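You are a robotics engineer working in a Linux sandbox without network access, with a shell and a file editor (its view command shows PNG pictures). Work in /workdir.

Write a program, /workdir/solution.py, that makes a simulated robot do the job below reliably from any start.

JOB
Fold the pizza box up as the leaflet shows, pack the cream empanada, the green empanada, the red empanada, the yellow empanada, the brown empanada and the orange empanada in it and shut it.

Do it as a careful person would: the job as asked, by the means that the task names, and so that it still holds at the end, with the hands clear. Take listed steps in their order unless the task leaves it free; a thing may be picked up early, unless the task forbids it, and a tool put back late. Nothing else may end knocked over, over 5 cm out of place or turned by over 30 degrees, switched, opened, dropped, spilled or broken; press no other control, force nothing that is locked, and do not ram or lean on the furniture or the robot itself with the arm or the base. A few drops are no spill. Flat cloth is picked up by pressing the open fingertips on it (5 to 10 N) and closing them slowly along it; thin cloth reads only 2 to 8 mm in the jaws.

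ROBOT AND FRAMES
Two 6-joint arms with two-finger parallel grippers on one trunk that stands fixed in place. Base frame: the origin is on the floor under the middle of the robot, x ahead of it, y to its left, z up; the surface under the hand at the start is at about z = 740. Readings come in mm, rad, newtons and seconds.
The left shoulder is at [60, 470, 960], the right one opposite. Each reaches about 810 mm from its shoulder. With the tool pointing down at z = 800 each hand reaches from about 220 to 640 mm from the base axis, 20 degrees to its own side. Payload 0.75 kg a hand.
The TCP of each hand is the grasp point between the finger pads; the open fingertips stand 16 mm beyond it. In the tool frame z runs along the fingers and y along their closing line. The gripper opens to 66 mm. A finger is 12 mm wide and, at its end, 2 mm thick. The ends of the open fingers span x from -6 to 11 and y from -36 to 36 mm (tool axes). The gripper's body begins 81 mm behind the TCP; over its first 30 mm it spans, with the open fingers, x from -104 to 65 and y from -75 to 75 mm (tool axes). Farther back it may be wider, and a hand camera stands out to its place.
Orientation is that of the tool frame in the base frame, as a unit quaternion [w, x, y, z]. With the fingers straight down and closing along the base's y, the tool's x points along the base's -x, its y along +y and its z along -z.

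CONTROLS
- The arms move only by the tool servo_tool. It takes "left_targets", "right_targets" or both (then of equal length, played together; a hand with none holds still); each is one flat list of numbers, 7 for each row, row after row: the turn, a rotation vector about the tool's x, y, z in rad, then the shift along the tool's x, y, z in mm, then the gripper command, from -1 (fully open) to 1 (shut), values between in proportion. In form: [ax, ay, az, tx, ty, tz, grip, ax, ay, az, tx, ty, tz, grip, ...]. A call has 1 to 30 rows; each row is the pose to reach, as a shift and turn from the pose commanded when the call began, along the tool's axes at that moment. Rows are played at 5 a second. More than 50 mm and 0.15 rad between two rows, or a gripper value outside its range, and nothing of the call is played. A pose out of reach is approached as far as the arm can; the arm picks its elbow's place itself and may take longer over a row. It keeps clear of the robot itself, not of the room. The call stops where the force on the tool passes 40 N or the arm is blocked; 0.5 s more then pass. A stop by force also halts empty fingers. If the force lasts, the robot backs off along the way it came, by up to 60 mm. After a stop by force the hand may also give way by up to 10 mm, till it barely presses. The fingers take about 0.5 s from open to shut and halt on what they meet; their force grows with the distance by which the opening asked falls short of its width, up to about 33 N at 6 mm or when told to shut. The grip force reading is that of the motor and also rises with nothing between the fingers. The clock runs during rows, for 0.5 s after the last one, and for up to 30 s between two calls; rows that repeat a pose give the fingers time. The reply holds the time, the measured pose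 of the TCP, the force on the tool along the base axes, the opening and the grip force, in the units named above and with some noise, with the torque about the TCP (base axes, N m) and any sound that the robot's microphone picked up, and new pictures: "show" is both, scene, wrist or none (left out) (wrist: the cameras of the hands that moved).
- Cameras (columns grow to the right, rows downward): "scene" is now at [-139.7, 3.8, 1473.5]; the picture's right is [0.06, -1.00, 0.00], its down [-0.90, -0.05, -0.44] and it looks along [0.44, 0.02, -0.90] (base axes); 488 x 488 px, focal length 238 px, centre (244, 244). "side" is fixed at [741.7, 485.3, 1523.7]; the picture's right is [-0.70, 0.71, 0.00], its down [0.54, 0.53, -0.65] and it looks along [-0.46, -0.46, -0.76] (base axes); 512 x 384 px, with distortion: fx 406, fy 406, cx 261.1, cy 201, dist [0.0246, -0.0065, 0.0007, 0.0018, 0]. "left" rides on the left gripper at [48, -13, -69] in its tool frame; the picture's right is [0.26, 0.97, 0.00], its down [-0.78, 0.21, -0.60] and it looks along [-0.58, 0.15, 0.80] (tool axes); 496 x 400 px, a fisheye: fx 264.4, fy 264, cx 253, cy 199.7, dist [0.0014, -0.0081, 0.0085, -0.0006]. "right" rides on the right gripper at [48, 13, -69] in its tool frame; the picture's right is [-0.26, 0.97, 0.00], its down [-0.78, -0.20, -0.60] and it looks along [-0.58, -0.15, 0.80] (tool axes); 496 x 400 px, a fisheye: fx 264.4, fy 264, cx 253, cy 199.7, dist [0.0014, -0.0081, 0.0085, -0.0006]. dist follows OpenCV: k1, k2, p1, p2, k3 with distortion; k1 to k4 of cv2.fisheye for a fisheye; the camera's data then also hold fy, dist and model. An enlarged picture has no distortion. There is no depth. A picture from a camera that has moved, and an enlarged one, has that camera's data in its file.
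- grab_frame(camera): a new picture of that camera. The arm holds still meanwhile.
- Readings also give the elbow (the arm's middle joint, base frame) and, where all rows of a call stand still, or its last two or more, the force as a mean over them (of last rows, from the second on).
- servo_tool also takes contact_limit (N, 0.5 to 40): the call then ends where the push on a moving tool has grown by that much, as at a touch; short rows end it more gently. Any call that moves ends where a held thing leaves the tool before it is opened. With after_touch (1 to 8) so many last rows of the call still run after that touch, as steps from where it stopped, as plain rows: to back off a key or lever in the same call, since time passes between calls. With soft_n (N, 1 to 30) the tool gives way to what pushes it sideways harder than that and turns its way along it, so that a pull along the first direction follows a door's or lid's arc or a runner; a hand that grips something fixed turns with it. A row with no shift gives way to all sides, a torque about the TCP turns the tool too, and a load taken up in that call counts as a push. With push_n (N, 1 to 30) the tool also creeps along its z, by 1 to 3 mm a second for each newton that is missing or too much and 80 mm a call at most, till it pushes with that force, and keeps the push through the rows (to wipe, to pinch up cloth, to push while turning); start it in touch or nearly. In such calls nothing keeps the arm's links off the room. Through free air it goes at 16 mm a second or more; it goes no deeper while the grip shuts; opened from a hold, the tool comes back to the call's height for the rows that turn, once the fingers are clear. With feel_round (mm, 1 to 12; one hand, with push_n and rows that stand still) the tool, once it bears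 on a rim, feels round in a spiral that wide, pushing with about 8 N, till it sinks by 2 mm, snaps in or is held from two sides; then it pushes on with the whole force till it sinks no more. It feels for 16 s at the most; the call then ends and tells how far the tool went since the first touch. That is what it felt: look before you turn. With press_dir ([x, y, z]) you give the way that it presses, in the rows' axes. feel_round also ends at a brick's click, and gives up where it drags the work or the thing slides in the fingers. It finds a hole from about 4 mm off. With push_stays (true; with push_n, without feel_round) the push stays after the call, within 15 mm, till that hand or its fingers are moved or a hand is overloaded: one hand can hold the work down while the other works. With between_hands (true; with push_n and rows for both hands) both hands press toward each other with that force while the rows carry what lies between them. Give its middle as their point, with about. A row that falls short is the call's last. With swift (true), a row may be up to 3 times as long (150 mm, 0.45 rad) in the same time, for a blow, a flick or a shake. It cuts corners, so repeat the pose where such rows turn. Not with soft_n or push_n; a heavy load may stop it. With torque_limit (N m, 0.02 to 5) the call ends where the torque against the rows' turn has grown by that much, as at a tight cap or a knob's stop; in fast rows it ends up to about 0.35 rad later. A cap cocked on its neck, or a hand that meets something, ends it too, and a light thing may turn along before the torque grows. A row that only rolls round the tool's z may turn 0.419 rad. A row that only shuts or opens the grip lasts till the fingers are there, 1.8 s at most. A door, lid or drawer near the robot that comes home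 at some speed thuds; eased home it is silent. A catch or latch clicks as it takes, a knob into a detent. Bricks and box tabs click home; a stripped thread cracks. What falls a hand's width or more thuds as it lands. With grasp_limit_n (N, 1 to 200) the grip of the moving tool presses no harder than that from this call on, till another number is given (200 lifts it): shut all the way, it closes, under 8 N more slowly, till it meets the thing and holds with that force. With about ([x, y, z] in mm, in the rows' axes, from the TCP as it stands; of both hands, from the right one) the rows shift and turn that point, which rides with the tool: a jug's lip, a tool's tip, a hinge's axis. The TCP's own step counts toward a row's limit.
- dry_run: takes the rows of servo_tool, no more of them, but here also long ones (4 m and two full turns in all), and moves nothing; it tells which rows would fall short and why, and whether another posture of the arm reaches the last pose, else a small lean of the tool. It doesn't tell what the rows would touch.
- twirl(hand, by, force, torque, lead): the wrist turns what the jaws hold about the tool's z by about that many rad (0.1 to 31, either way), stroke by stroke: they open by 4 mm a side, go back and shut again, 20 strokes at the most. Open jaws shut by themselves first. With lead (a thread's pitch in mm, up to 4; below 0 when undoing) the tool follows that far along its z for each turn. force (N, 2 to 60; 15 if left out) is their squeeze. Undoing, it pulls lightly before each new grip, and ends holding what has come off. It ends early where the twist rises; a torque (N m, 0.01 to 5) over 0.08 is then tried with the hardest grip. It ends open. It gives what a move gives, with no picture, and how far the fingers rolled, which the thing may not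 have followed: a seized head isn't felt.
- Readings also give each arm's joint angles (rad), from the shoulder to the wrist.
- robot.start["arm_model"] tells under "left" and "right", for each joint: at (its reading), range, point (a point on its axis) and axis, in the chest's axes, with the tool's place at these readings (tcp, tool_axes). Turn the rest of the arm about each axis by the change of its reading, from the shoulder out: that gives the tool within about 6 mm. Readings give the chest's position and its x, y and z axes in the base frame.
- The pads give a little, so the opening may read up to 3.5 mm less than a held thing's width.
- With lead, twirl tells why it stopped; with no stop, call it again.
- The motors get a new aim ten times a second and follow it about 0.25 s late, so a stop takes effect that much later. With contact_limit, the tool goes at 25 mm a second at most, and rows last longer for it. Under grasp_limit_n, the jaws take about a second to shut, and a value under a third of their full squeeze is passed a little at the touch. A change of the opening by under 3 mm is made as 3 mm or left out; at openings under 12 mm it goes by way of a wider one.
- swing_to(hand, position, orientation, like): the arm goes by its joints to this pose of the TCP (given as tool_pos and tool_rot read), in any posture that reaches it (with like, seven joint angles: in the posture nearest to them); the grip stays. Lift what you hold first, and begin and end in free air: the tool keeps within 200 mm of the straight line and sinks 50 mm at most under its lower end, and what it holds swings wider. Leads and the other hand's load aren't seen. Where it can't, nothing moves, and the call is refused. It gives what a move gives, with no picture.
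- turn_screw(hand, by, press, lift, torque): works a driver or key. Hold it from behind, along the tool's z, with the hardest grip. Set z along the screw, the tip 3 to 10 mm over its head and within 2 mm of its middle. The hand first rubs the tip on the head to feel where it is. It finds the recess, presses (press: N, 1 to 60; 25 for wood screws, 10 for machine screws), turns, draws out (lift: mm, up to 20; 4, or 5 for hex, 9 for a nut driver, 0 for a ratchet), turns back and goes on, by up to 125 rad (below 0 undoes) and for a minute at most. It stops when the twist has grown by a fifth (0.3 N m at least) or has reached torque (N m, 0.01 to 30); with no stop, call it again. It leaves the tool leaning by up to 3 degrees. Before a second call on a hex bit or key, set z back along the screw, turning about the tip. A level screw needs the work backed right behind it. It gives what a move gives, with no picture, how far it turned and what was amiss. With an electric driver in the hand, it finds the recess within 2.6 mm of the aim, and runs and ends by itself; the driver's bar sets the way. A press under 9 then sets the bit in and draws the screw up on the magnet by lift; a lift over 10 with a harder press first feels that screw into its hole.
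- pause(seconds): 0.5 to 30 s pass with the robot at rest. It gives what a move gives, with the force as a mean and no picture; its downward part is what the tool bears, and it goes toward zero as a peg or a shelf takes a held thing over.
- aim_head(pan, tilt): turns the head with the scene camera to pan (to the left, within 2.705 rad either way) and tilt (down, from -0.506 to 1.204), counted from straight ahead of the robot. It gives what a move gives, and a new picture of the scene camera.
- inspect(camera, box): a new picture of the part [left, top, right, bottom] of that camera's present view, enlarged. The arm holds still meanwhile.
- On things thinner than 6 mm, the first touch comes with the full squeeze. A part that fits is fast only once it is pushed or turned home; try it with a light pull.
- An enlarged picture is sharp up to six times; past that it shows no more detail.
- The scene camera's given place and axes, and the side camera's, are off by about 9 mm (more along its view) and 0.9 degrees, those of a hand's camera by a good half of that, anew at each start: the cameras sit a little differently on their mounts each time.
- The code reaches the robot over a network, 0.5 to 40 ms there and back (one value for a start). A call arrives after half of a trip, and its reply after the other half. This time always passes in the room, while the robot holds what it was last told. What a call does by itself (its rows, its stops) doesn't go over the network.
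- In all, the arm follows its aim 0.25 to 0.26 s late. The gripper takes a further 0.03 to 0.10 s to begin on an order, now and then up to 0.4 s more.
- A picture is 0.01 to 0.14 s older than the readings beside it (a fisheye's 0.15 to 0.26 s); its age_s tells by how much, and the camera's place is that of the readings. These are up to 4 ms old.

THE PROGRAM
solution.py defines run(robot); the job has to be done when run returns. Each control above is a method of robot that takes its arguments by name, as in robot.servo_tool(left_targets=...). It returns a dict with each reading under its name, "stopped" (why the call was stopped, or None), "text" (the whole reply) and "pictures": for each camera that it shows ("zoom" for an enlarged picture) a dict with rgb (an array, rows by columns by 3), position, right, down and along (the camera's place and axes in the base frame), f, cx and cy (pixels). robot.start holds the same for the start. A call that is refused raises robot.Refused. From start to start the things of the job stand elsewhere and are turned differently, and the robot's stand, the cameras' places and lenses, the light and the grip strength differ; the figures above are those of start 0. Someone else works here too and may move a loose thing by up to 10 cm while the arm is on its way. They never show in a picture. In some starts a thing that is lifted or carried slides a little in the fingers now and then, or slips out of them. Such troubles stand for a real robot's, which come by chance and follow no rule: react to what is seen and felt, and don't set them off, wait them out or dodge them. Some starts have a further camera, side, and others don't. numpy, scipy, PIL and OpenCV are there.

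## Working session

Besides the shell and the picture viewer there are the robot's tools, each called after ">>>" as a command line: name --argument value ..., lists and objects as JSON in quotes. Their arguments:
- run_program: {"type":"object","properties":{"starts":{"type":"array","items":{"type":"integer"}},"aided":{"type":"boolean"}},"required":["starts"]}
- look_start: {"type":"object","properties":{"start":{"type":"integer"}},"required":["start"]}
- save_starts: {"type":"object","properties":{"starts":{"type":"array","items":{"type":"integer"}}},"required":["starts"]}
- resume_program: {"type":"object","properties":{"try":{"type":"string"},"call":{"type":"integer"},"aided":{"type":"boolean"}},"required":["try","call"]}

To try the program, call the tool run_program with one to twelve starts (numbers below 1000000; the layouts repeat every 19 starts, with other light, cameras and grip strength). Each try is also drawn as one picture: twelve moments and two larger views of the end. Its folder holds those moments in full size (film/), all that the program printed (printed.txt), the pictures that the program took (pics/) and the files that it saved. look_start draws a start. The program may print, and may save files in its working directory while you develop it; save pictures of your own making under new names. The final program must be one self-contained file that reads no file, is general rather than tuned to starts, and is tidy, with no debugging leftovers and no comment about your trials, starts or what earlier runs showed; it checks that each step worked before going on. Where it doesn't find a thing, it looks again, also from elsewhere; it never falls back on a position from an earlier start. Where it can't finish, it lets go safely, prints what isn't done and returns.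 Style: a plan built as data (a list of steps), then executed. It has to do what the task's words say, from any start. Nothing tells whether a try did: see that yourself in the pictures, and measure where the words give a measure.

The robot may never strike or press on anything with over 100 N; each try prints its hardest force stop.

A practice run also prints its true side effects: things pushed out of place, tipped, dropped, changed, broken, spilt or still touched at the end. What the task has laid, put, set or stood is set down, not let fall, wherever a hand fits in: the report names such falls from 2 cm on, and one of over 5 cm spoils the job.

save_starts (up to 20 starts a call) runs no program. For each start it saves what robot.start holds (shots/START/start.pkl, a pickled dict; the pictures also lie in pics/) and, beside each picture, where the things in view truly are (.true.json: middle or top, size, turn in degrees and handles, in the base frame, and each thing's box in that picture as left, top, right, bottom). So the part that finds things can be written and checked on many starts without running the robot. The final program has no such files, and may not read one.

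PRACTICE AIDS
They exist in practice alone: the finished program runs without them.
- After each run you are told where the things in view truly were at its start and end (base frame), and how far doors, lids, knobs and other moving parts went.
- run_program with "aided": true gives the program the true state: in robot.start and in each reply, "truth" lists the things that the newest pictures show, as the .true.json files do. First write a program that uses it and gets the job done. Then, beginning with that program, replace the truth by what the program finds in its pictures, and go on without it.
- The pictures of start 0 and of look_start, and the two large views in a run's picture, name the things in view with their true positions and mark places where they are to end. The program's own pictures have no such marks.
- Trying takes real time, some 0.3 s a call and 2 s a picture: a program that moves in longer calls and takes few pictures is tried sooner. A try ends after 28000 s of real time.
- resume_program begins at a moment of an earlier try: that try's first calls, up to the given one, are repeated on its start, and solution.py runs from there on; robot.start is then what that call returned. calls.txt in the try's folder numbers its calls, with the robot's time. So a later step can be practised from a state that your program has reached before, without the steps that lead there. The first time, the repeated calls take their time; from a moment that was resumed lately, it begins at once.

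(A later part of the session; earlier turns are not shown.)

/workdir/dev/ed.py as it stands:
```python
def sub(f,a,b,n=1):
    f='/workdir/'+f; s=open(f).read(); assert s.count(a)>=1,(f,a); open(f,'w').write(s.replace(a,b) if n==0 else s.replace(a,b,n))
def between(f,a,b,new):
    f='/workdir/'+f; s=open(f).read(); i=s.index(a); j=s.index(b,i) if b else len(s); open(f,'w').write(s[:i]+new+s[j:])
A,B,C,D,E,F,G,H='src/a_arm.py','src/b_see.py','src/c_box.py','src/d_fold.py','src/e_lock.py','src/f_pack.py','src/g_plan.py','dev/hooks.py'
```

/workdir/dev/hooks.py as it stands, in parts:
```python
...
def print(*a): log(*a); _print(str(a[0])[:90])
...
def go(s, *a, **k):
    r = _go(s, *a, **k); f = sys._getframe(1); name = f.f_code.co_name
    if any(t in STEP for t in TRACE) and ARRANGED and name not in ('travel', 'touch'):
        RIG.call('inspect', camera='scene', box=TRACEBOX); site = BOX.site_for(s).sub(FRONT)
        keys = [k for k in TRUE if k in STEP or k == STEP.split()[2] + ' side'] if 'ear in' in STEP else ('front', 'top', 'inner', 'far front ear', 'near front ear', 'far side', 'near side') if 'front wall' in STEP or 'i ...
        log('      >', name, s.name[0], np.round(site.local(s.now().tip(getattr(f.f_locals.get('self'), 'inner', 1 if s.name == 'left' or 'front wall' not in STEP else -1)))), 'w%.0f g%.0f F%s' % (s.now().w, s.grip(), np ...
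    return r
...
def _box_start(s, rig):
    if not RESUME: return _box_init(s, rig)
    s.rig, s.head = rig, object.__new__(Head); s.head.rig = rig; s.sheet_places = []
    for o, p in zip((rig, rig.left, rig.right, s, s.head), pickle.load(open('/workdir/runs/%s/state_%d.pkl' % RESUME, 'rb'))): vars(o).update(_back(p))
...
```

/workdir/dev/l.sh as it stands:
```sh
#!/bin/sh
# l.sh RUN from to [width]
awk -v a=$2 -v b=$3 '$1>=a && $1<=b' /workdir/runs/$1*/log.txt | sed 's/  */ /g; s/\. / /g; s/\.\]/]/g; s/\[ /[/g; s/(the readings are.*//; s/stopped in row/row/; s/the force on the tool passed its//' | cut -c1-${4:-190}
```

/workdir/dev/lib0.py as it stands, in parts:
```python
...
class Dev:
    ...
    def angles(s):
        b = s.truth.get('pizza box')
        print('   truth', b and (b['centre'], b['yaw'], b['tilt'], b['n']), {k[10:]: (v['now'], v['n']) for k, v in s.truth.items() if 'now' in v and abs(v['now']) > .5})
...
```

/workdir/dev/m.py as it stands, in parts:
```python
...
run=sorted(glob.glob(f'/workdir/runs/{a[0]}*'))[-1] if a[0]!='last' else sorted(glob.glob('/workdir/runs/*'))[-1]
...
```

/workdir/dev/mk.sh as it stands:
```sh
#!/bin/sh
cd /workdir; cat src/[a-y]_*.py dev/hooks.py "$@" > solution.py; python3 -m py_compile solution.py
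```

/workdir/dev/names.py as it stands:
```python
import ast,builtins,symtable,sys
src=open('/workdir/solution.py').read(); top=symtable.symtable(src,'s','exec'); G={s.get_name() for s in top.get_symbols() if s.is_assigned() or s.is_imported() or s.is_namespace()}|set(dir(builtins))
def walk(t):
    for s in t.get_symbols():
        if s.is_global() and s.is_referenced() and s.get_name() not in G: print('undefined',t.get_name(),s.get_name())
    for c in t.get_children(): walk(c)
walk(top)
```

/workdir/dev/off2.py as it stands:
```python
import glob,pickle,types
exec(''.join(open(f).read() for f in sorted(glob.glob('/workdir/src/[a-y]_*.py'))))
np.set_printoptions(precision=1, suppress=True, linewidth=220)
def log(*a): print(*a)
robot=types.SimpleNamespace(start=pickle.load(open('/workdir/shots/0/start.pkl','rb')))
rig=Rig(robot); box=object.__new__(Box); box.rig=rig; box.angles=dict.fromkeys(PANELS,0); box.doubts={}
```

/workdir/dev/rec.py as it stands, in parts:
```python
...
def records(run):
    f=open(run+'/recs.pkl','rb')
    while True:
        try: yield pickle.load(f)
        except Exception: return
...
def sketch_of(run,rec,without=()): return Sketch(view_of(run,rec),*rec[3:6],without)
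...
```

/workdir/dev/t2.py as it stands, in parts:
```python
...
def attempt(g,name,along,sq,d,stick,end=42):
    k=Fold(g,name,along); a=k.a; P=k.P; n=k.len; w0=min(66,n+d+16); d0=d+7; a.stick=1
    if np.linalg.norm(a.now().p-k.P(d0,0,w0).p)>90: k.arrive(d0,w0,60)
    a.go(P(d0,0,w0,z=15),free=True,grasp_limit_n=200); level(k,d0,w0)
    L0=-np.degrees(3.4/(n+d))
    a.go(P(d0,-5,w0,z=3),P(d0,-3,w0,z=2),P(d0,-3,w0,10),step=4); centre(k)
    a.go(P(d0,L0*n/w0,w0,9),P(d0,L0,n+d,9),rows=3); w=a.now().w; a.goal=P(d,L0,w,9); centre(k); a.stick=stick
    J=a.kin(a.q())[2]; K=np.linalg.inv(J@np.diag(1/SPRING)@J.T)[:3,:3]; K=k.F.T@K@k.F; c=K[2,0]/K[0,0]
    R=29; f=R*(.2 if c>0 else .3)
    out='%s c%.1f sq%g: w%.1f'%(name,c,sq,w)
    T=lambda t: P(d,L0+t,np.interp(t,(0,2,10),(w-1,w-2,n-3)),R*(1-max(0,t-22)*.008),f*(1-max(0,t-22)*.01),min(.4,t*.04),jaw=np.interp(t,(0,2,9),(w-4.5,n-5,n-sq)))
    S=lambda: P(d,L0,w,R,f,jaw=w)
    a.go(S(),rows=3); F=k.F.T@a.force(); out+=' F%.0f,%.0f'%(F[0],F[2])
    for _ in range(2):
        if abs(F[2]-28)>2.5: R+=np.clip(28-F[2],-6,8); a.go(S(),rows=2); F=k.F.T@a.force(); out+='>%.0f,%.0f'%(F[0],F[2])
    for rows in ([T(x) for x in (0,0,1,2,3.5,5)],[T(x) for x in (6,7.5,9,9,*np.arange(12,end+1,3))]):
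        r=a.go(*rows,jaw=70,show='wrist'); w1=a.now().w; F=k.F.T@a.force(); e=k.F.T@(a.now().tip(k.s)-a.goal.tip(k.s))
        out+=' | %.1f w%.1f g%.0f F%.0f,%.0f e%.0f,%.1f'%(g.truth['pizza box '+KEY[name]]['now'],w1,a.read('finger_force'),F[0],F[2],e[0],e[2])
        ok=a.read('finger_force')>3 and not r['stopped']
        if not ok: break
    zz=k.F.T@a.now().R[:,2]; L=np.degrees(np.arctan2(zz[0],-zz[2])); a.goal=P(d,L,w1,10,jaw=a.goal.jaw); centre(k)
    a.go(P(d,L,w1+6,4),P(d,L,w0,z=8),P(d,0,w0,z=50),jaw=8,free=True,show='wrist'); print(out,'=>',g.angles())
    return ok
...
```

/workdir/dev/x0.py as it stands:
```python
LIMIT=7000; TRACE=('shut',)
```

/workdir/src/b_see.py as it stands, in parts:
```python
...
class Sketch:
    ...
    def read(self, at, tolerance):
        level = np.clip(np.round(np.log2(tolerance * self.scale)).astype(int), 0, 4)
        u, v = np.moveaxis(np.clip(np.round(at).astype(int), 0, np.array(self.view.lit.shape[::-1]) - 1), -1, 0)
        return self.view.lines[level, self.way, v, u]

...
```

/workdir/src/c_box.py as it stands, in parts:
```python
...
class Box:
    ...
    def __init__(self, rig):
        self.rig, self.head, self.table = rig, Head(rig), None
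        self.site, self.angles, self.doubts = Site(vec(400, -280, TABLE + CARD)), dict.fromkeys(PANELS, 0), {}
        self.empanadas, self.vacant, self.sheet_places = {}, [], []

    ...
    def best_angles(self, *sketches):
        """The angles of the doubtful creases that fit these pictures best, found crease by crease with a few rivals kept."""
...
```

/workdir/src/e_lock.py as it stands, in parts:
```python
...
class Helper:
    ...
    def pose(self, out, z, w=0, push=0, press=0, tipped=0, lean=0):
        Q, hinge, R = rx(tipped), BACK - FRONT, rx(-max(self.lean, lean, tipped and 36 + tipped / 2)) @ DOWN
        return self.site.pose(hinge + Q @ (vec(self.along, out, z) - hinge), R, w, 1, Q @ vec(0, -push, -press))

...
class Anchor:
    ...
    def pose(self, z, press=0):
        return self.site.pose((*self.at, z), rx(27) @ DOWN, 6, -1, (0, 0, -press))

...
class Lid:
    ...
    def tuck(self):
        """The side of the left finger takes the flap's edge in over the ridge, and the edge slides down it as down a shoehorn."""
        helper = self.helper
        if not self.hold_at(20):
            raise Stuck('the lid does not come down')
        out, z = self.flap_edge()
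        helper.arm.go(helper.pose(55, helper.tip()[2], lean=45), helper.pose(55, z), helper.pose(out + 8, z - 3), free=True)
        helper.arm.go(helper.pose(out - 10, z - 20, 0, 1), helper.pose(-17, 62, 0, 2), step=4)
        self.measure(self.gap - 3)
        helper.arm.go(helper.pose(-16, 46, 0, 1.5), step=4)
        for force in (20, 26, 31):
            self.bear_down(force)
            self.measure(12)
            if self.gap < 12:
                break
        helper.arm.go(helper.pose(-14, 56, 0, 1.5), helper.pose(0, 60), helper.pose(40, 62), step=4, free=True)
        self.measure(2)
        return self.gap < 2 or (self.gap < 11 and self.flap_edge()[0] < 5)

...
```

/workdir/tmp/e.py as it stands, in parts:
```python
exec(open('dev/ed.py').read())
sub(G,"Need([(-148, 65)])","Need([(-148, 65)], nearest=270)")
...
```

View /workdir/tmp/m.png

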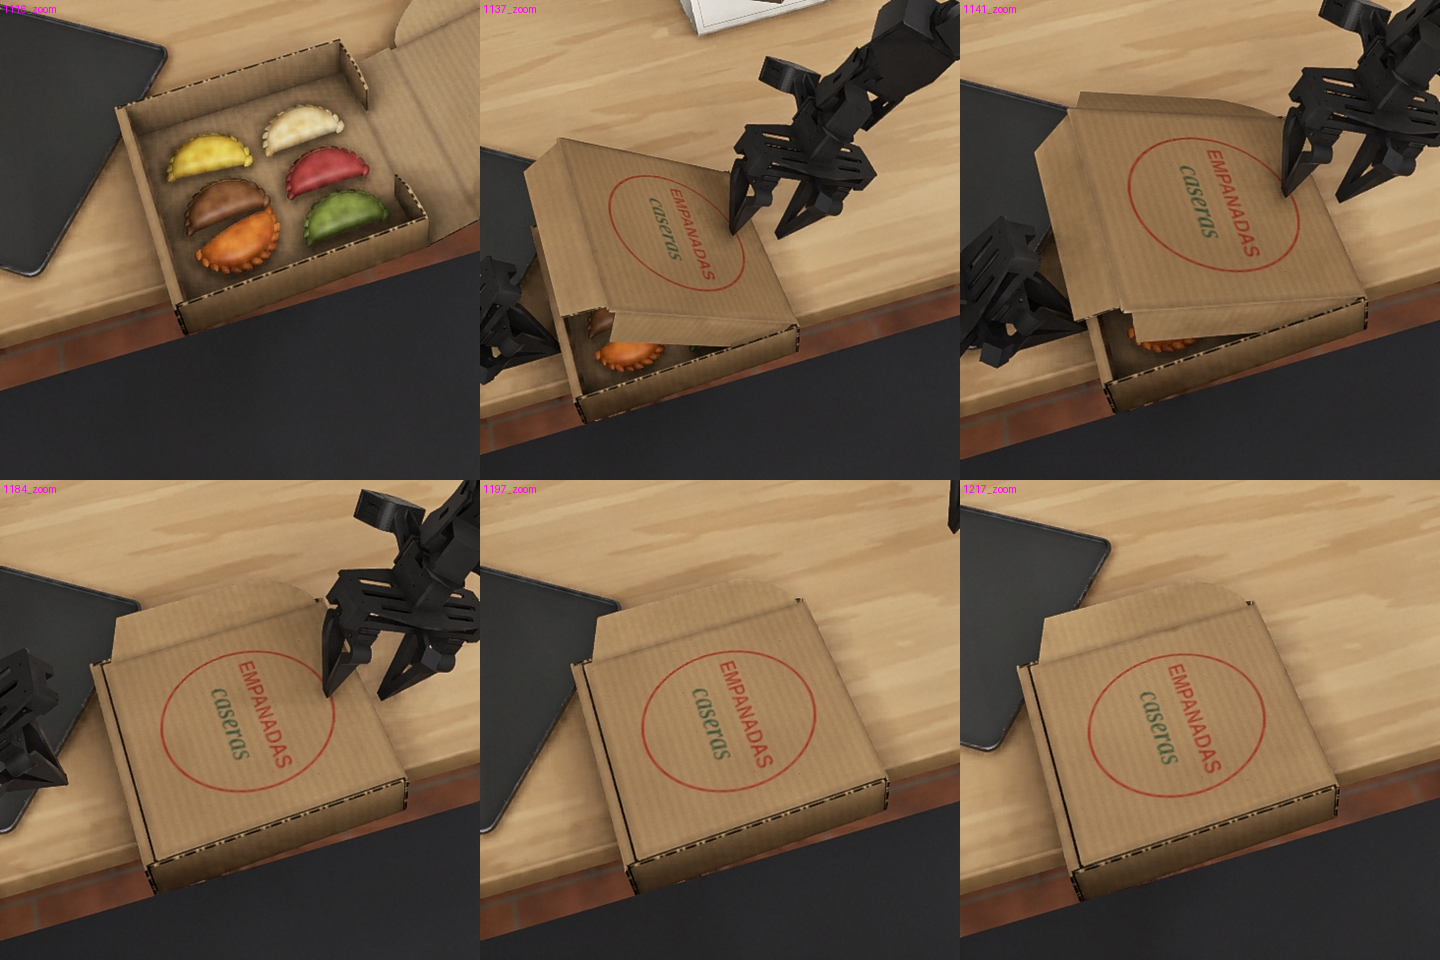

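```bash
cd /workdir && a=$(grep "STEP bend the far wing" runs/155_start131/log.txt | cut -d' ' -f1 | head -1); b=$(grep "STEP bend the near wing" runs/155_start131/log.txt | cut -d' ' -f1| head -1); sh dev/l.sh 155_start131 $a $b 260 | sed -E "s/ (front|inner|top|[fn][fb]e|[fn]s)=[0-9]+'?//g"; cat src/d_fold.py | sed -n 1,215p
```

```text
753 look right 0.64 [5 1 -1.7] [1.4 0.1 -1.5]
753 measure back 20/21
753 STEP raise the back wall sim 1165 real 1995 [374 -122 7 t0] back=21
753 STEP bend the far wing up sim 1165 real 1995 [374 -122 7 t0] back=21
756 track 0.65 [369 -123] 7 err [-4.6 -0.5] 0.2
758 look right 0.57 [-0.1 0.9 0.6] [0.9 -0.4 -1.7]
766 track 0.66 [337 -116] 7 err [-4.6 -0.5] 0.9
766 arranged [337.4 -116.5 6.9] strain 0.0 crowd 0.0
769 track 0.72 [337 -116] 7 err [-5.1 -0.2] 1.0
771 look right 0.68 [2.2 0.1 2.8] [0.5 -0.1 -1.6]
771 measure back 20/21
779 track 0.73 [376 -98] -2 err [-4.7 0.8] 1.2
781 look right 0.64 [0.9 1 2.4] [0.5 0 -1.3]
781 measure fw 39/41 back 20/22
781 far wing w3.9 g13 to 112 w3.9 g12 F[4 -1 -1] => 39 [381 -99 -3 t0] fw=41 back=22
781 STEP fold the far wing in sim 1208 real 2058 [381 -99 -3 t0] fw=41 back=21
781 arranged [376.3 -98.2 -1.8] strain 0.0 crowd 1.7
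784 track 0.73 [376 -98] -2 err [-4.7 1 ] 1.2
786 look right 0.65 [-1.1 -4.2 -0.3] [1.9 0 -2 ]
789 look right 0.61 [-0.3 -3.4 0.8] [1.6 0.1 -2.2]
801 track 0.74 [376 -98] -2 err [-4.6 0.7] 0.7
803 look right 0.60 [3.8 -3.9 0.7] [1.8 0.1 -1.4]
803 measure fw 86/86
803 far wing flatten to 154 d26 w13/13 g1 F 9,18 9,16 1,28 3,25 3,27 => 86 [381 -99 -3 t0] fw=86 back=17 lid=-2
806 look right 0.59 [-0.9 -2.3 -0.7] [1.6 0.3 -2.1]
821 track 0.73 [376 -100] -1 err [-5.3 0 ] 1.0
823 look right 0.60 [-2.9 -7 1.8] [2 -0.5 -2.2]
823 measure fw 94/38 BAD
823 far wing flatten to 155 d47 w19/22 g0 F -1,32 1,30 2,29 2,30 5,29 => 94 [381 -100 -2 t0] fw=38 back=16 lid=-2
823 STEP bend the near wing up sim 1286 real 2190 [381 -100 -2 t0] fw=38 back=16 lid=-2


# ---------------------------------------------------------------- raising a flap that lies on the table

# name: the crease, the panel whose edge the finger works on, and a point of that edge
FLAPS = {
    'far back ear': ('far back ear', 'far back ear', (128, -158)),
    'far corner': ('far side', 'far back ear', (148, -138)),
    'far side': ('far side', 'far side', (149, -20)),
    'near front ear': ('near front ear', 'near front ear', (-128, 163)),
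    'near corner': ('near side', 'near front ear', (-148, 140)),
    'near side': ('near side', 'near side', (-149, 45)),
    'inner': ('inner', 'inner', (0, 207.3)),
    'far wing': ('far wing', 'far wing', (137, -295)),
    'near wing': ('near wing', 'near wing', (-137, -295)),
}


class Flap:
    """Folds with one hand: one fingertip holds the card down inside the crease, the other works on the flap's edge."""

    def __init__(self, box, name):
        self.box, self.arm, self.name = box, box.rig.right, name
        self.crease, self.panel, self.edge = FLAPS[name]
        self.way, self.raised = PANELS[self.crease][2], 200 * sind(box.angles['back']) * ('wing' in name)
        self.locate()
        self.home, choices = None, []
        for self.inner, self.cant in itertools.product((1, -1), (9, -9, 20, -20)):
            poses = [self.pose(0, lean, 46) for lean in range(-8, 49, 7)]
            ease, posture = self.arm.ease(poses)
            choices.append((min(ease, .45) + .01 * ease - .003 * abs(self.cant) - .2 * (not poses[0].clears_platform()),
                            self.inner, self.cant, posture))
        ease, self.inner, self.cant, self.posture = max(choices, key=first)
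        if ease < -.3:
            raise Stuck(f'the {name} is out of reach')

    def locate(self):
        """Finds the place on the crease that lies across from the edge's point; returns the angle at which that point stands."""
        (R, t), way = panel_frames({**self.box.angles, 'back': 0, 'lid': 0})[self.panel], rz(self.way)
        edge = R @ vec(*self.edge, -CARD / 2) + t
        out, _, rise = (edge - vec(*PANELS[self.crease][1], -CARD / 2)) @ way
        self.place, self.width = (edge - out * way[:, 0])[:2], np.hypot(out, rise)
        self.site = self.at_crease()
        return bearing((out, rise))

    def at_crease(self):
        return self.box.site_for(self.arm).sub((*self.place, 0), self.way)

    def attitude(self, lean):
        """The tool is canted and skewed a little so that the lowest corner of the outer finger leads."""
        return ry(-lean) @ rz(-9 * np.sign(self.cant)) @ rx(self.cant) @ rz(90 * self.inner) @ DOWN

    def pose(self, inside, lean, w, press=0, pull=0, moment=0, jaw=None, z=0):
        return self.site.pose((-inside, 0, z + 5 * abs(sind(self.cant))), self.attitude(lean), w, self.inner,
                              (-pull, 0, -press), (0, -moment, 0), jaw)

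    def sight(self):
        """Returns the angle at which the flap's edge stands."""
        self.box.sight(self.arm, self.place, rz(self.way) @ self.attitude(0), self.posture, 170 + self.raised / 2)
        angle = self.locate()
        self.home = self.box.site.origin if self.home is None else self.home
        return angle

    def hover(self, inside, z):
        self.arm.go(self.pose(inside, 0, OPEN, z=z + self.raised), free=True)
        if not self.box.look(self.arm, (3, 3, 2, .7, .7, .5), .32):
            raise Stuck('the box is not where it was')
        self.site = self.at_crease()

    def settle(self, pose=None):
        self.arm.settle(self.site, self.inner, pose)

    def land(self, inside, lean):
        self.arm.go(self.pose(inside, lean, OPEN, z=7), free=True)
        self.arm.stick = .5
        self.press_down(inside, lean, OPEN)

    def press_down(self, inside, lean, w):
        for z in range(0, -18, -3):
            self.arm.go(self.pose(inside, lean, w, 13, z=z), step=5)
            if self.arm.force()[2] > 8:
                break
        self.settle(self.pose(inside, lean, w, 13))

    def lean(self):
        across = (self.arm.now().R[:, 1] * -self.inner) @ self.site.tilt @ self.site.axes
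        return bearing(across[::2]) - bearing((self.attitude(0)[:, 1] * -self.inner)[::2])

    def share(self):
        """The part of the hand's push that the inner fingertip bears."""
        force, moment = self.arm.force() @ self.site.axes, self.arm.read('moment') @ self.site.axes
        return .5 + (1000 * moment[1] + TIP[2] * force[0]) / max(force[2], 10) / self.arm.now().w

    def catch(self, inside):
        """Slides the outer fingertip over the table till it pushes the blank, then sets the inner one down; returns the lean."""
        arm = self.arm

        def sliding(out, lean=-8, z=0, press=0, pull=0):
            return self.pose(inside - out, lean, OPEN, press, pull, -press * OPEN / 1000, z=z - CARD - OPEN * sind(lean))
        arm.go(sliding(9, z=7), free=True)
        arm.stick = .5
        for z in range(0, -18, -3):
            arm.go(sliding(9, z=z, press=8), step=5)
            if arm.force()[2] > 6:
                break
        self.site.origin[2] += arm.now().p[2] - sliding(9).p[2]
        arm.go(sliding(9, press=7, pull=5), sliding(-6, press=7, pull=5), step=4)
        self.settle(sliding(-6, press=7))
        self.log = 'c'  # DEV
        arm.go(sliding(-6, -6.5, press=16), rows=2)
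        for lean in np.arange(-5, 3, .7):
            arm.go(self.pose(inside + 6, lean, OPEN, 30, moment=-.8), rows=2)
            if self.share() > .45:
                break
        self.log += ' %.1f:%.2f' % (lean, self.share())  # DEV
        self.settle(self.pose(inside, lean, OPEN, 30, moment=-.8))
        return lean

    def stroke(self, angle):
        """Pinches the flap's edge and rolls the hand inward, so that the edge is carried up on the pad.

        A stiff crease needs more push on the edge than one fingertip's friction gives, so the blank is dragged along as well."""
        arm, n = self.arm, self.width
        rise, inside = n * sind(angle), OPEN - n * cosd(angle)
        push, grip, dragged = (20, 10, 4) if self.name.endswith(' ear') else (26, 14, 13) if angle > 8 else (29, 15, 17)

        def span(roll):
            return inside * cosd(roll) + np.sqrt(max(n * n - (rise + inside * sind(roll)) ** 2, 1)) - 2 * sind(roll)

        def rolled(roll, squeeze=14):
            w = span(roll) + slack
            return self.pose(inside + min(roll, dragged), level + roll, w, press, min(2 * roll, .7 * dragged),
                             min(dragged / 20 - .4, roll / 5 - .8), w - squeeze)
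        self.hover(inside - 9, 25 + rise)
        level = self.catch(inside)
        press, done, slack = 30, 0, -1
        arm.go(rolled(0, 5), rows=4, grasp_limit_n=min(grip, 11))
        self.log += ' w%.0f g%.0f F%.0f,%.0f' % (arm.now().w, arm.grip(), *(arm.force() @ self.site.axes)[::2])  # DEV
        for roll in (4, 10, 19, 30, 44)[:4 if 'corner' in self.name else 5]:
            force = (arm.force() - arm.rub() + arm.rub(rolled(done), rolled(roll))) @ self.site.axes
            press += np.clip(push - 2 * (roll > 25) - force[2], -8, 7 if done < 5 else 3)
            slack = arm.now().w - span(done)
            stopped = arm.go(*map(rolled, np.linspace(done + .3, roll, 3)), jaw_step=70, slips=0, grasp_limit_n=min(grip, 9 + roll if roll < 25 else 11))
            self.log += ' |%.0f w%.0f g%.0f F%.0f,%.0f' % (roll, arm.now().w - span(roll), arm.grip(), *(arm.force() @ self.site.axes)[::2])  # DEV
            if stopped or arm.grip() < 3:
                break
            done = roll
        self.let_go(inside)

    def flatten(self, angle, end):
        """Closes the jaws over a flap that stands high enough to slide up the pad."""
        n = self.width
        inside = 60 - n * cosd(angle) - angle / 15
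        flat = end > 170 and inside > n + 4.5
        inside = min(n + 7 * flat, inside)
        self.hover(inside, 16 + n * sind(angle))
        self.land(inside, 0)
        self.log = ''  # DEV
        self.press_over(inside, angle, min(end, 155 if flat else 120 + 52 * inside / n), flat)
        self.let_go(inside)

    def press_over(self, inside, angle, end, flat=False):
        """Closes the jaws and leans in, so that the outer pad lays the flap over; flat presses it right down."""
        arm, n, way = self.arm, self.width, []
        for fold in np.linspace(angle, end, 20):
            lean = max(np.clip((fold - 65) * .8, 0, 40), min(.6 * (fold - angle), 1.3 * (46 - angle), 20))
            on_edge = n * sind(fold - lean) > inside * sind(lean) and fold - lean < 90
            w = inside * cosd(lean) + n * cosd(fold - lean) if on_edge else 0
            w = min(max(w, inside * sind(fold) / sind(fold - lean) * (fold - lean > 45)), OPEN)
            way.append((inside, lean, w - 3 * (fold < 80), 22, 8))
        for first_row in range(0, 20, 4):
            if arm.go(*(self.pose(*to) for to in way[first_row:first_row + 4]), grasp_limit_n=200):
                return
            self.log += ' %.0f,%.0f' % (*(arm.force() @ self.site.axes)[::2],)  # DEV
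            self.settle()
        self.log = 'flatten to %.0f d%.0f w%.0f/%.0f g%.0f F' % (end, inside, arm.now().w, arm.goal.w, arm.grip()) + self.log  # DEV
        for lean in (25, 15, 5) if flat else ():
            arm.go(self.pose(inside, lean, 21, 24, 3))
        self.box.rig.call('pause', seconds=5)

    def let_go(self, inside):
        """Opens the jaws, slides the blank back to where it lay at first and lifts the hand."""
        arm, lean, w = self.arm, self.lean(), self.arm.now().w
        self.settle(self.pose(inside, lean, w, 7))
        arm.go(arm.goal, rows=2)
        arm.stick, lean = 1, max(lean, 25) if w < 30 else lean
        way = [self.pose(inside, lean, min(OPEN, w + 15), 10), self.pose(inside, 10, OPEN, 12)]
        self.site.origin = vec(*(self.at_crease().origin + self.home - self.box.site.origin)[:2], self.site.origin[2]) + 3 * self.site.axes[:, 0]
        arm.go(*way, self.pose(inside, 6, OPEN, 12, -4), self.pose(inside, 0, OPEN, z=3),
               self.pose(inside, 0, OPEN, z=self.width + 15 + self.raised), step=18, jaw_step=7, turn_step=7, free=True, grasp_limit_n=200)


def fold(box, name, wanted, end=0, tries=6):
    """Bends a flap over as far as the end angle, again and again till it stays at the wanted one."""
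    flap = Flap(box, name)
    angle = flap.sight()
    for least in (27, 27, 22, 27, 22, 22)[:tries]:
        if box.angles[flap.crease] > wanted:
            return
        low = angle < least or not end
        for crease in {flap.crease, flap.panel}:
            box.doubts[crease] = (max(box.angles[crease] - 20, 0), min(box.angles[crease] + (44 if low else 76), 115))
        if 'side' in name and not low:
            box.doubts.update({name.replace('side', ear): (-50, 40) for ear in ('front ear', 'back ear')})
        if low:
            flap.stroke(angle)
        else:
            flap.flatten(angle, end)
        before, angle = angle, flap.sight()
        log(name, flap.log, '=> %.0f' % angle, brief())  # DEV
        if before > wanted - 8 and end:
            end += 8
    if box.angles[flap.crease] <= wanted:
        raise Stuck(f'the {name} does not stay up')
```

```bash
cd /workdir && cat > dev/wm.py <<'E'
exec(open('/workdir/dev/rec.py').read())
from multiprocessing import Pool
def work(run):
    out=[]
    for r in records(run):
        if r[0]=='measure' and any('wing' in k for k in r[3]):
            _,n,ks,d,T,A=r; name=[k for k in d if 'wing' in k][0]
            if d[name][0]<=0: continue
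            box.doubts=dict(d); box.doubts[name]=(0,115)
            a=box.best_angles(*[sketch_of(run,k) for k in ks])
            out.append('%s%.0f,%.0f/%s'%(name[0],A[name],a[name],T[name] and round(T[name])))
    return run.split('/')[-1]+' '+' '.join(out)
with Pool(4) as p:
    for l in p.map(work,sorted(glob.glob('/workdir/runs/15[25]_*'))): print(l)
E
python3 dev/wm.py; python3 dev/m.py 155_start127 3 480 1267 1272 1275 1279 1285 1288
```

```text
152_start101 f95,95/95 n95,95/94
152_start103 f91,90/92 n86,86/86 n103,103/103
152_start104 f93,92/94 n89,89/89
152_start105 f93,93/94 n94,94/93
152_start108 f90,91/93 n93,92/92
152_start109 f88,88/90 n41,41/42 n84,84/84 n105,105/103
152_start112 f93,93/94 n93,93/92
152_start95 f95,95/95 n92,92/92
152_start96 f93,93/95 n89,89/88
152_start97 f87,87/88 f103,102/103 n89,90/89
152_start98 f84,84/84 f104,104/103 n87,87/89
152_start99 f95,95/96 n91,91/90
155_start100 f92,92/93 n86,86/87 n103,103/103
155_start102 f94,94/95 n92,92/91
155_start106 f92,92/94 n89,88/88
155_start107 f91,91/92 n84,83/85 n104,104/103
155_start110 
155_start111 f88,88/90 n95,95/94
155_start113 f93,93/95 n94,94/93
155_start117 f89,89/90 n94,94/93
155_start122 f97,98/98 n89,89/88
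155_start127 f95,95/95 n94,93/93
155_start128 
155_start131 f86,86/86 f94,40/38 n91,91/90
/workdir/runs/155_start127 5
```

View /workdir/tmp/m.png

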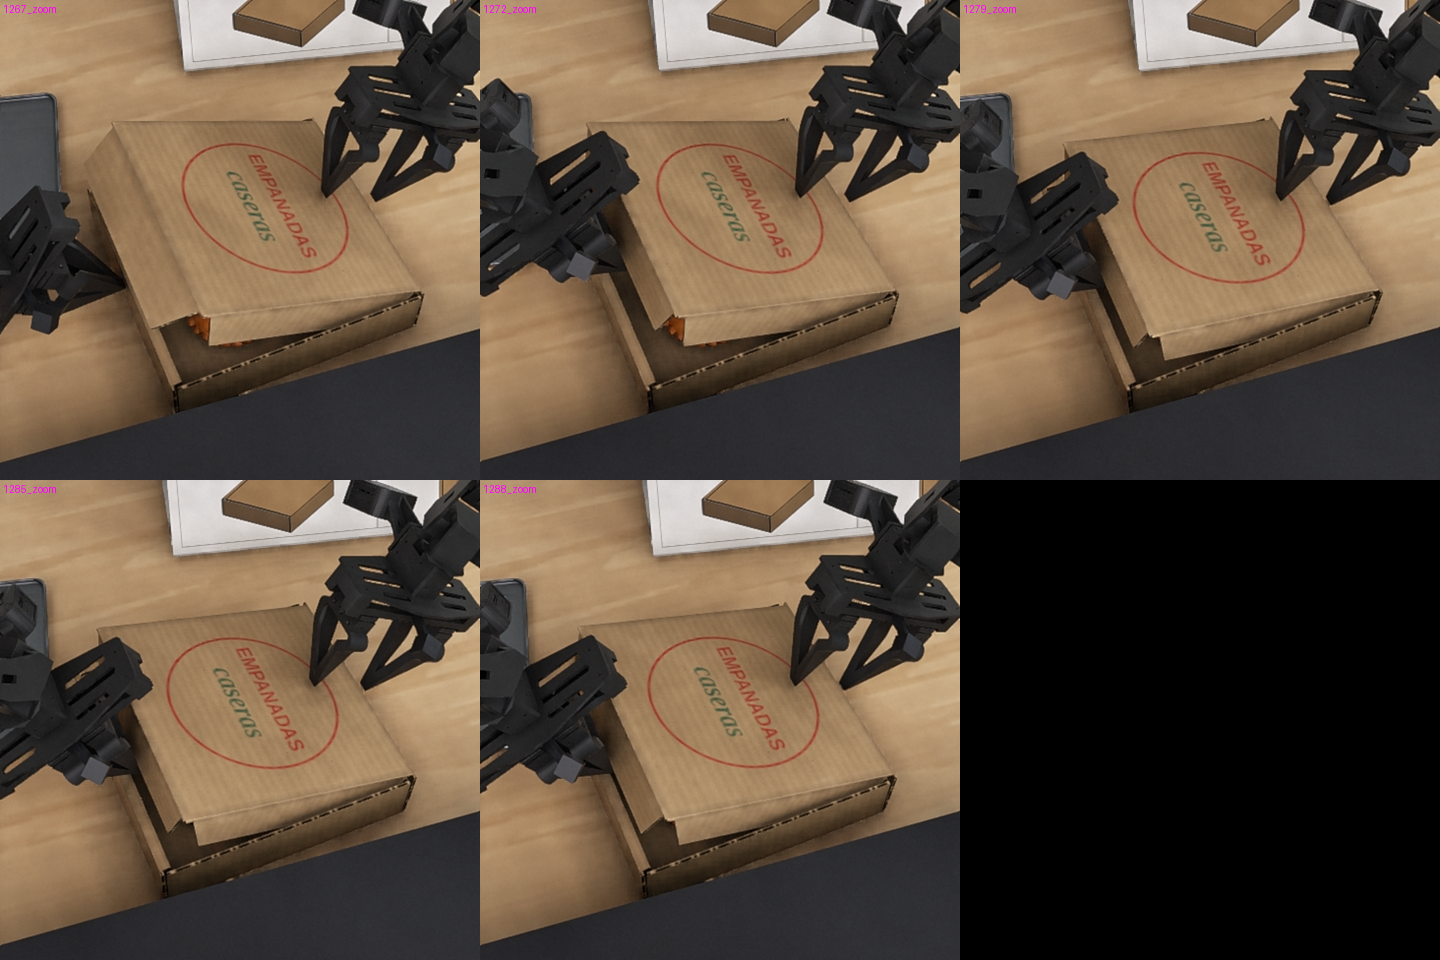

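```bash
cd /workdir && python3 - <<'E'
exec(open('dev/ed.py').read())
sub(C,"self.empanadas, self.vacant, self.sheet_places = {}, [], []","self.empanadas, self.fallen, self.vacant, self.sheet_places = {}, set(), [], []")
sub(H,"s.sheet_places = []","s.sheet_places = []; s.fallen = set()")
sub(D,"""            box.doubts[crease] = (max(box.angles[crease] - 20, 0), min(box.angles[crease] + (44 if low else 76), 115))
""","""            now = box.angles[crease]
            box.doubts[crease] = (0 if 'wing' in name else max(now - 20, 0), min(now + (44 if low else 76), 115))
""")
sub(E,"""        helper.arm.go(helper.pose(-14, 56, 0, 1.5), helper.pose(0, 60), helper.pose(40, 62), step=4, free=True)
""","""        for _ in range(2):
            if not helper.arm.go(helper.pose(-14, 56, 0, 1.5), helper.pose(0, 60), helper.pose(40, 62), step=4, free=True):
                break
""")
E
sh dev/mk.sh dev/x0.py; python3 dev/names.py
```

```text
undefined pick_up SLOT
```

>>> run_program --starts '[133,134,135,136,137,139,142,143,146,147,148,150]' --aided true

```text
start 133: the program ran to its end; ended at 1629 s after 1087 calls; force stops 1, the hardest at 40 N; side effects: none; picture: runs/160_start133/film.png
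truly, at the start (base frame, mm): pizza box middle [362.0, -110.0, 741.0], turned 172.0 degrees; empanada middle [316.0, 323.0, 754.0], turned -170.0 degrees; pizza box inside top [362.0, -112.0, 743.0], turned 172.0 degrees; empanada middle [414.0, 334.0, 754.0], turned -180.0 degrees; empanada middle [324.0, 246.0, 754.0], turned -177.0 degrees; empanada middle [422.0, 256.0, 754.0], turned -167.0 degrees; empanada middle [332.0, 168.0, 754.0], turned -169.0 degrees; empanada middle [430.0, 178.0, 754.0], turned -178.0 degrees; pizza box front wall middle [380.0, 19.0, 741.0], turned to -0.0 degrees (shut 90.0, open 0.0); pizza box wall top middle [384.0, 47.0, 741.0], turned to 0.0 degrees (shut 90.0, open 0.0); pizza box inner wall middle [388.0, 73.0, 741.0], turned to 0.0 degrees (shut 90.0, open 0.0); pizza box right front ear middle [256.0, 39.0, 741.0], turned to -0.0 degrees (shut 90.0, open 0.0); pizza box right side middle [238.0, -92.0, 741.0], turned to 0.0 degrees (shut 90.0, open 0.0); pizza box left front ear middle [505.0, 3.0, 741.0], turned to -0.0 degrees (shut 90.0, open 0.0); pizza box left side middle [486.0, -128.0, 741.0], turned to 0.0 degrees (shut 90.0, open 0.0); pizza box back wall middle [344.0, -239.0, 741.0], turned to -0.0 degrees (shut 90.0, open 0.0)
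truly, at the end (base frame, mm): pizza box middle [331.0, -66.0, 741.0], turned -174.0 degrees; empanada middle [388.0, -117.0, 753.0], turned 94.0 degrees; pizza box inside top [331.0, -68.0, 743.0], turned -174.0 degrees; empanada middle [285.0, -122.0, 753.0], turned 94.0 degrees; empanada middle [337.0, -113.0, 753.0], turned -83.0 degrees; empanada middle [373.0, -8.0, 753.0], turned -84.0 degrees; empanada middle [324.0, -20.0, 753.0], turned -84.0 degrees; empanada middle [276.0, -28.0, 753.0], turned 96.0 degrees; baking sheet middle [380.0, 252.0, 744.0], turned -176.0 degrees; right succulent trough middle [485.0, 685.0, 798.0], turned -90.0 degrees; pizza box wall top middle [321.0, 37.0, 790.0], turned to 83.7 degrees (shut 90.0, open 0.0); pizza box front wall middle [320.0, 40.0, 766.0], turned to 89.5 degrees (shut 90.0, open 0.0); pizza box left front ear middle [393.0, 44.0, 766.0], turned to 89.6 degrees (shut 90.0, open 0.0)
truly, parts that move: pizza box front wall turns from 90 (shut) to 0 (open) degrees: -0 at the start, -9.8 to 90.8 on the way, 89.5 at the end; pizza box wall top turns from 90 (shut) to 0 (open) degrees: 0 at the start, -0.1 to 85.2 on the way, 83.7 at the end; pizza box inner wall turns from 90 (shut) to 0 (open) degrees: 0 at the start, 0 to 130.4 on the way, 96 at the end; pizza box right front ear turns from 90 (shut) to 0 (open) degrees: -0 at the start, -31.8 to 141.6 on the way, 89.6 at the end; pizza box right side turns from 90 (shut) to 0 (open) degrees: 0 at the start, -0.1 to 148.9 on the way, 89.6 at the end; pizza box left front ear turns from 90 (shut) to 0 (open) degrees: -0 at the start, -39.8 to 138.2 on the way, 89.6 at the end; pizza box left side turns from 90 (shut) to 0 (open) degrees: 0 at the start, -0.1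 to 150 on the way, 89.5 at the end; pizza box back wall turns from 90 (shut) to 0 (open) degrees: -0 at the start, -7.7 to 90.6 on the way, 87.5 at the end
1 troubles

start 134: the program ran to its end; ended at 1532 s after 1039 calls; force stops 0; side effects: none; picture: runs/160_start134/film.png
truly, at the start (base frame, mm): pizza box middle [412.0, -269.0, 741.0], turned 144.0 degrees; empanada middle [527.0, 206.0, 754.0], turned 76.0 degrees; pizza box inside top [411.0, -270.0, 743.0], turned 144.0 degrees; empanada middle [495.0, 112.0, 754.0], turned 66.0 degrees; empanada middle [453.0, 230.0, 754.0], turned 69.0 degrees; empanada middle [421.0, 136.0, 754.0], turned 79.0 degrees; empanada middle [378.0, 255.0, 754.0], turned 77.0 degrees; empanada middle [347.0, 161.0, 754.0], turned 68.0 degrees; pizza box right front ear middle [390.0, -88.0, 741.0], turned to 0.0 degrees (shut 90.0, open 0.0); baking sheet middle [438.0, 183.0, 744.0], turned 72.0 degrees; pizza box right side middle [311.0, -194.0, 741.0], turned to 0.0 degrees (shut 90.0, open 0.0); pizza box front wall middle [490.0, -163.0, 741.0], turned to -0.0 degrees (shut 90.0, open 0.0); pizza box wall top middle [506.0, -141.0, 741.0], turned to -0.0 degrees (shut 90.0, open 0.0); pizza box inner wall middle [522.0, -119.0, 741.0], turned to 0.0 degrees (shut 90.0, open 0.0); pizza box right back ear middle [234.0, -299.0, 741.0], turned to 0.0 degrees (shut 90.0, open 0.0); pizza box back wall middle [335.0, -374.0, 741.0], turned to -0.0 degrees (shut 90.0, open 0.0)
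truly, at the end (base frame, mm): pizza box middle [355.0, -63.0, 741.0], turned -176.0 degrees; empanada middle [411.0, -108.0, 753.0], turned -86.0 degrees; pizza box inside top [355.0, -65.0, 743.0], turned -176.0 degrees; empanada middle [309.0, -116.0, 753.0], turned 95.0 degrees; empanada middle [362.0, -116.0, 753.0], turned 95.0 degrees; empanada middle [400.0, -20.0, 753.0], turned 99.0 degrees; empanada middle [353.0, -22.0, 753.0], turned 94.0 degrees; empanada middle [300.0, -21.0, 753.0], turned 95.0 degrees; baking sheet middle [438.0, 183.0, 744.0], turned 72.0 degrees; right succulent trough middle [585.0, 635.0, 798.0], turned -90.0 degrees; pizza box wall top middle [348.0, 40.0, 790.0], turned to 81.2 degrees (shut 90.0, open 0.0); pizza box front wall middle [348.0, 44.0, 766.0], turned to 89.5 degrees (shut 90.0, open 0.0); pizza box inner wall middle [348.0, 37.0, 767.0], turned to 97.8 degrees (shut 90.0, open 0.0); pizza box left front ear middle [420.0, 45.0, 766.0], turned to 89.6 degrees (shut 90.0, open 0.0); pizza box right front ear middle [276.0, 35.0, 766.0], turned to 89.6 degrees (shut 90.0, open 0.0)
truly, parts that move: pizza box right front ear turns from 90 (shut) to 0 (open) degrees: 0 at the start, -33.1 to 141.8 on the way, 89.6 at the end; pizza box right side turns from 90 (shut) to 0 (open) degrees: 0 at the start, -0.1 to 149.5 on the way, 89.6 at the end; pizza box front wall turns from 90 (shut) to 0 (open) degrees: -0 at the start, -6.4 to 90.6 on the way, 89.5 at the end; pizza box wall top turns from 90 (shut) to 0 (open) degrees: -0 at the start, -0.4 to 83.1 on the way, 81.2 at the end; pizza box inner wall turns from 90 (shut) to 0 (open) degrees: 0 at the start, 0 to 136.3 on the way, 97.8 at the end; pizza box right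 back ear turns from 90 (shut) to 0 (open) degrees: 0 at the start, -33.4 to 172 on the way, 89.4 at the end; pizza box back wall turns from 90 (shut) to 0 (open) degrees: -0 at the start, -3.5 to 90.6 on the way, 87.5 at the end; pizza box left lid wing turns from 90 (shut) to 0 (open) degrees: 0 at the start, 0 to 159.5 on the way, 93.2 at the end
1 troubles

start 135: the program ran to its end; ended at 1810 s after 1225 calls; force stops 3, the hardest at 46 N; side effects: none; picture: runs/160_start135/film.png
truly, at the start (base frame, mm): pizza box middle [468.0, -434.0, 741.0], turned -177.0 degrees; empanada middle [375.0, 42.0, 754.0], turned -64.0 degrees; pizza box inside top [469.0, -436.0, 743.0], turned -177.0 degrees; empanada middle [338.0, 133.0, 754.0], turned -74.0 degrees; empanada middle [447.0, 70.0, 754.0], turned -71.0 degrees; empanada middle [411.0, 162.0, 754.0], turned -61.0 degrees; empanada middle [520.0, 100.0, 754.0], turned -63.0 degrees; empanada middle [483.0, 191.0, 754.0], turned -72.0 degrees; baking sheet middle [428.0, 116.0, 744.0], turned -68.0 degrees; pizza box right front ear middle [335.0, -310.0, 741.0], turned to -0.0 degrees (shut 90.0, open 0.0); pizza box inner wall middle [457.0, -250.0, 741.0], turned to 0.0 degrees (shut 90.0, open 0.0); pizza box wall top middle [459.0, -276.0, 741.0], turned to 0.0 degrees (shut 90.0, open 0.0); pizza box front wall middle [461.0, -304.0, 741.0], turned to -0.0 degrees (shut 90.0, open 0.0); pizza box right side middle [343.0, -442.0, 741.0], turned to 0.0 degrees (shut 90.0, open 0.0); pizza box left front ear middle [586.0, -295.0, 741.0], turned to -0.0 degrees (shut 90.0, open 0.0); pizza box left side middle [594.0, -427.0, 741.0], turned to 0.0 degrees (shut 90.0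, open 0.0)
truly, at the end (base frame, mm): pizza box middle [347.0, -144.0, 741.0], turned -174.0 degrees; empanada middle [412.0, -191.0, 753.0], turned -83.0 degrees; pizza box inside top [347.0, -146.0, 743.0], turned -174.0 degrees; empanada middle [305.0, -191.0, 753.0], turned -85.0 degrees; empanada middle [362.0, -184.0, 753.0], turned -69.0 degrees; empanada middle [397.0, -105.0, 753.0], turned -81.0 degrees; empanada middle [346.0, -102.0, 753.0], turned -84.0 degrees; empanada middle [295.0, -106.0, 753.0], turned -88.0 degrees; right succulent trough middle [535.0, 485.0, 798.0], turned -90.0 degrees; baking sheet middle [429.0, 115.0, 744.0], turned -69.0 degrees
truly, parts that move: pizza box right front ear turns from 90 (shut) to 0 (open) degrees: -0 at the start, -25.4 to 144.5 on the way, 89.6 at the end; pizza box inner wall turns from 90 (shut) to 0 (open) degrees: 0 at the start, 0 to 126.1 on the way, 94.1 at the end; pizza box wall top turns from 90 (shut) to 0 (open) degrees: 0 at the start, -0.3 to 85.8 on the way, 85 at the end; pizza box front wall turns from 90 (shut) to 0 (open) degrees: -0 at the start, -3.4 to 90.7 on the way, 89.4 at the end; pizza box right side turns from 90 (shut) to 0 (open) degrees: 0 at the start, -0.1 to 146.2 on the way, 89.6 at the end; pizza box left front ear turns from 90 (shut) to 0 (open) degrees: -0 at the start, -72.6 to 140.4 on the way, 89.6 at the end; pizza box left side turns from 90 (shut) to 0 (open) degrees: 0 at the start, 0 to 159.1 on the way, 90.3 at the end; pizza box right back ear turns from 90 (shut) to 0 (open) degrees: 0 at the start, -24.8 to 172 on the way, 89.4 at the end
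1 troubles

start 136: the program ran to its end; ended at 1542 s after 1066 calls; force stops 0; side effects: none; picture: runs/160_start136/film.png
truly, at the start (base frame, mm): pizza box middle [418.0, -178.0, 742.0], turned -171.0 degrees; empanada middle [518.0, 296.0, 754.0], turned -158.0 degrees; pizza box inside top [418.0, -180.0, 743.0], turned -171.0 degrees; empanada middle [612.0, 326.0, 754.0], turned -168.0 degrees; empanada middle [542.0, 221.0, 754.0], turned -165.0 degrees; empanada middle [636.0, 252.0, 754.0], turned -155.0 degrees; empanada middle [566.0, 147.0, 754.0], turned -157.0 degrees; empanada middle [660.0, 177.0, 754.0], turned -166.0 degrees; baking sheet middle [588.0, 238.0, 744.0], turned -162.0 degrees; pizza box right front ear middle [274.0, -66.0, 742.0], turned to -0.0 degrees (shut 90.0, open 0.0); pizza box right side middle [294.0, -197.0, 742.0], turned to -0.0 degrees (shut 90.0, open 0.0); pizza box front wall middle [399.0, -49.0, 742.0], turned to -0.0 degrees (shut 90.0, open 0.0); pizza box wall top middle [395.0, -22.0, 742.0], turned to 0.0 degrees (shut 90.0, open 0.0); pizza box inner wall middle [390.0, 5.0, 742.0], turned to 0.0 degrees (shut 90.0, open 0.0); pizza box right back ear middle [314.0, -326.0, 742.0], turned to -0.0 degrees (shut 90.0, open 0.0); pizza box left front ear middle [522.0, -29.0, 742.0], turned to -0.0 degrees (shut 90.0, open 0.0)
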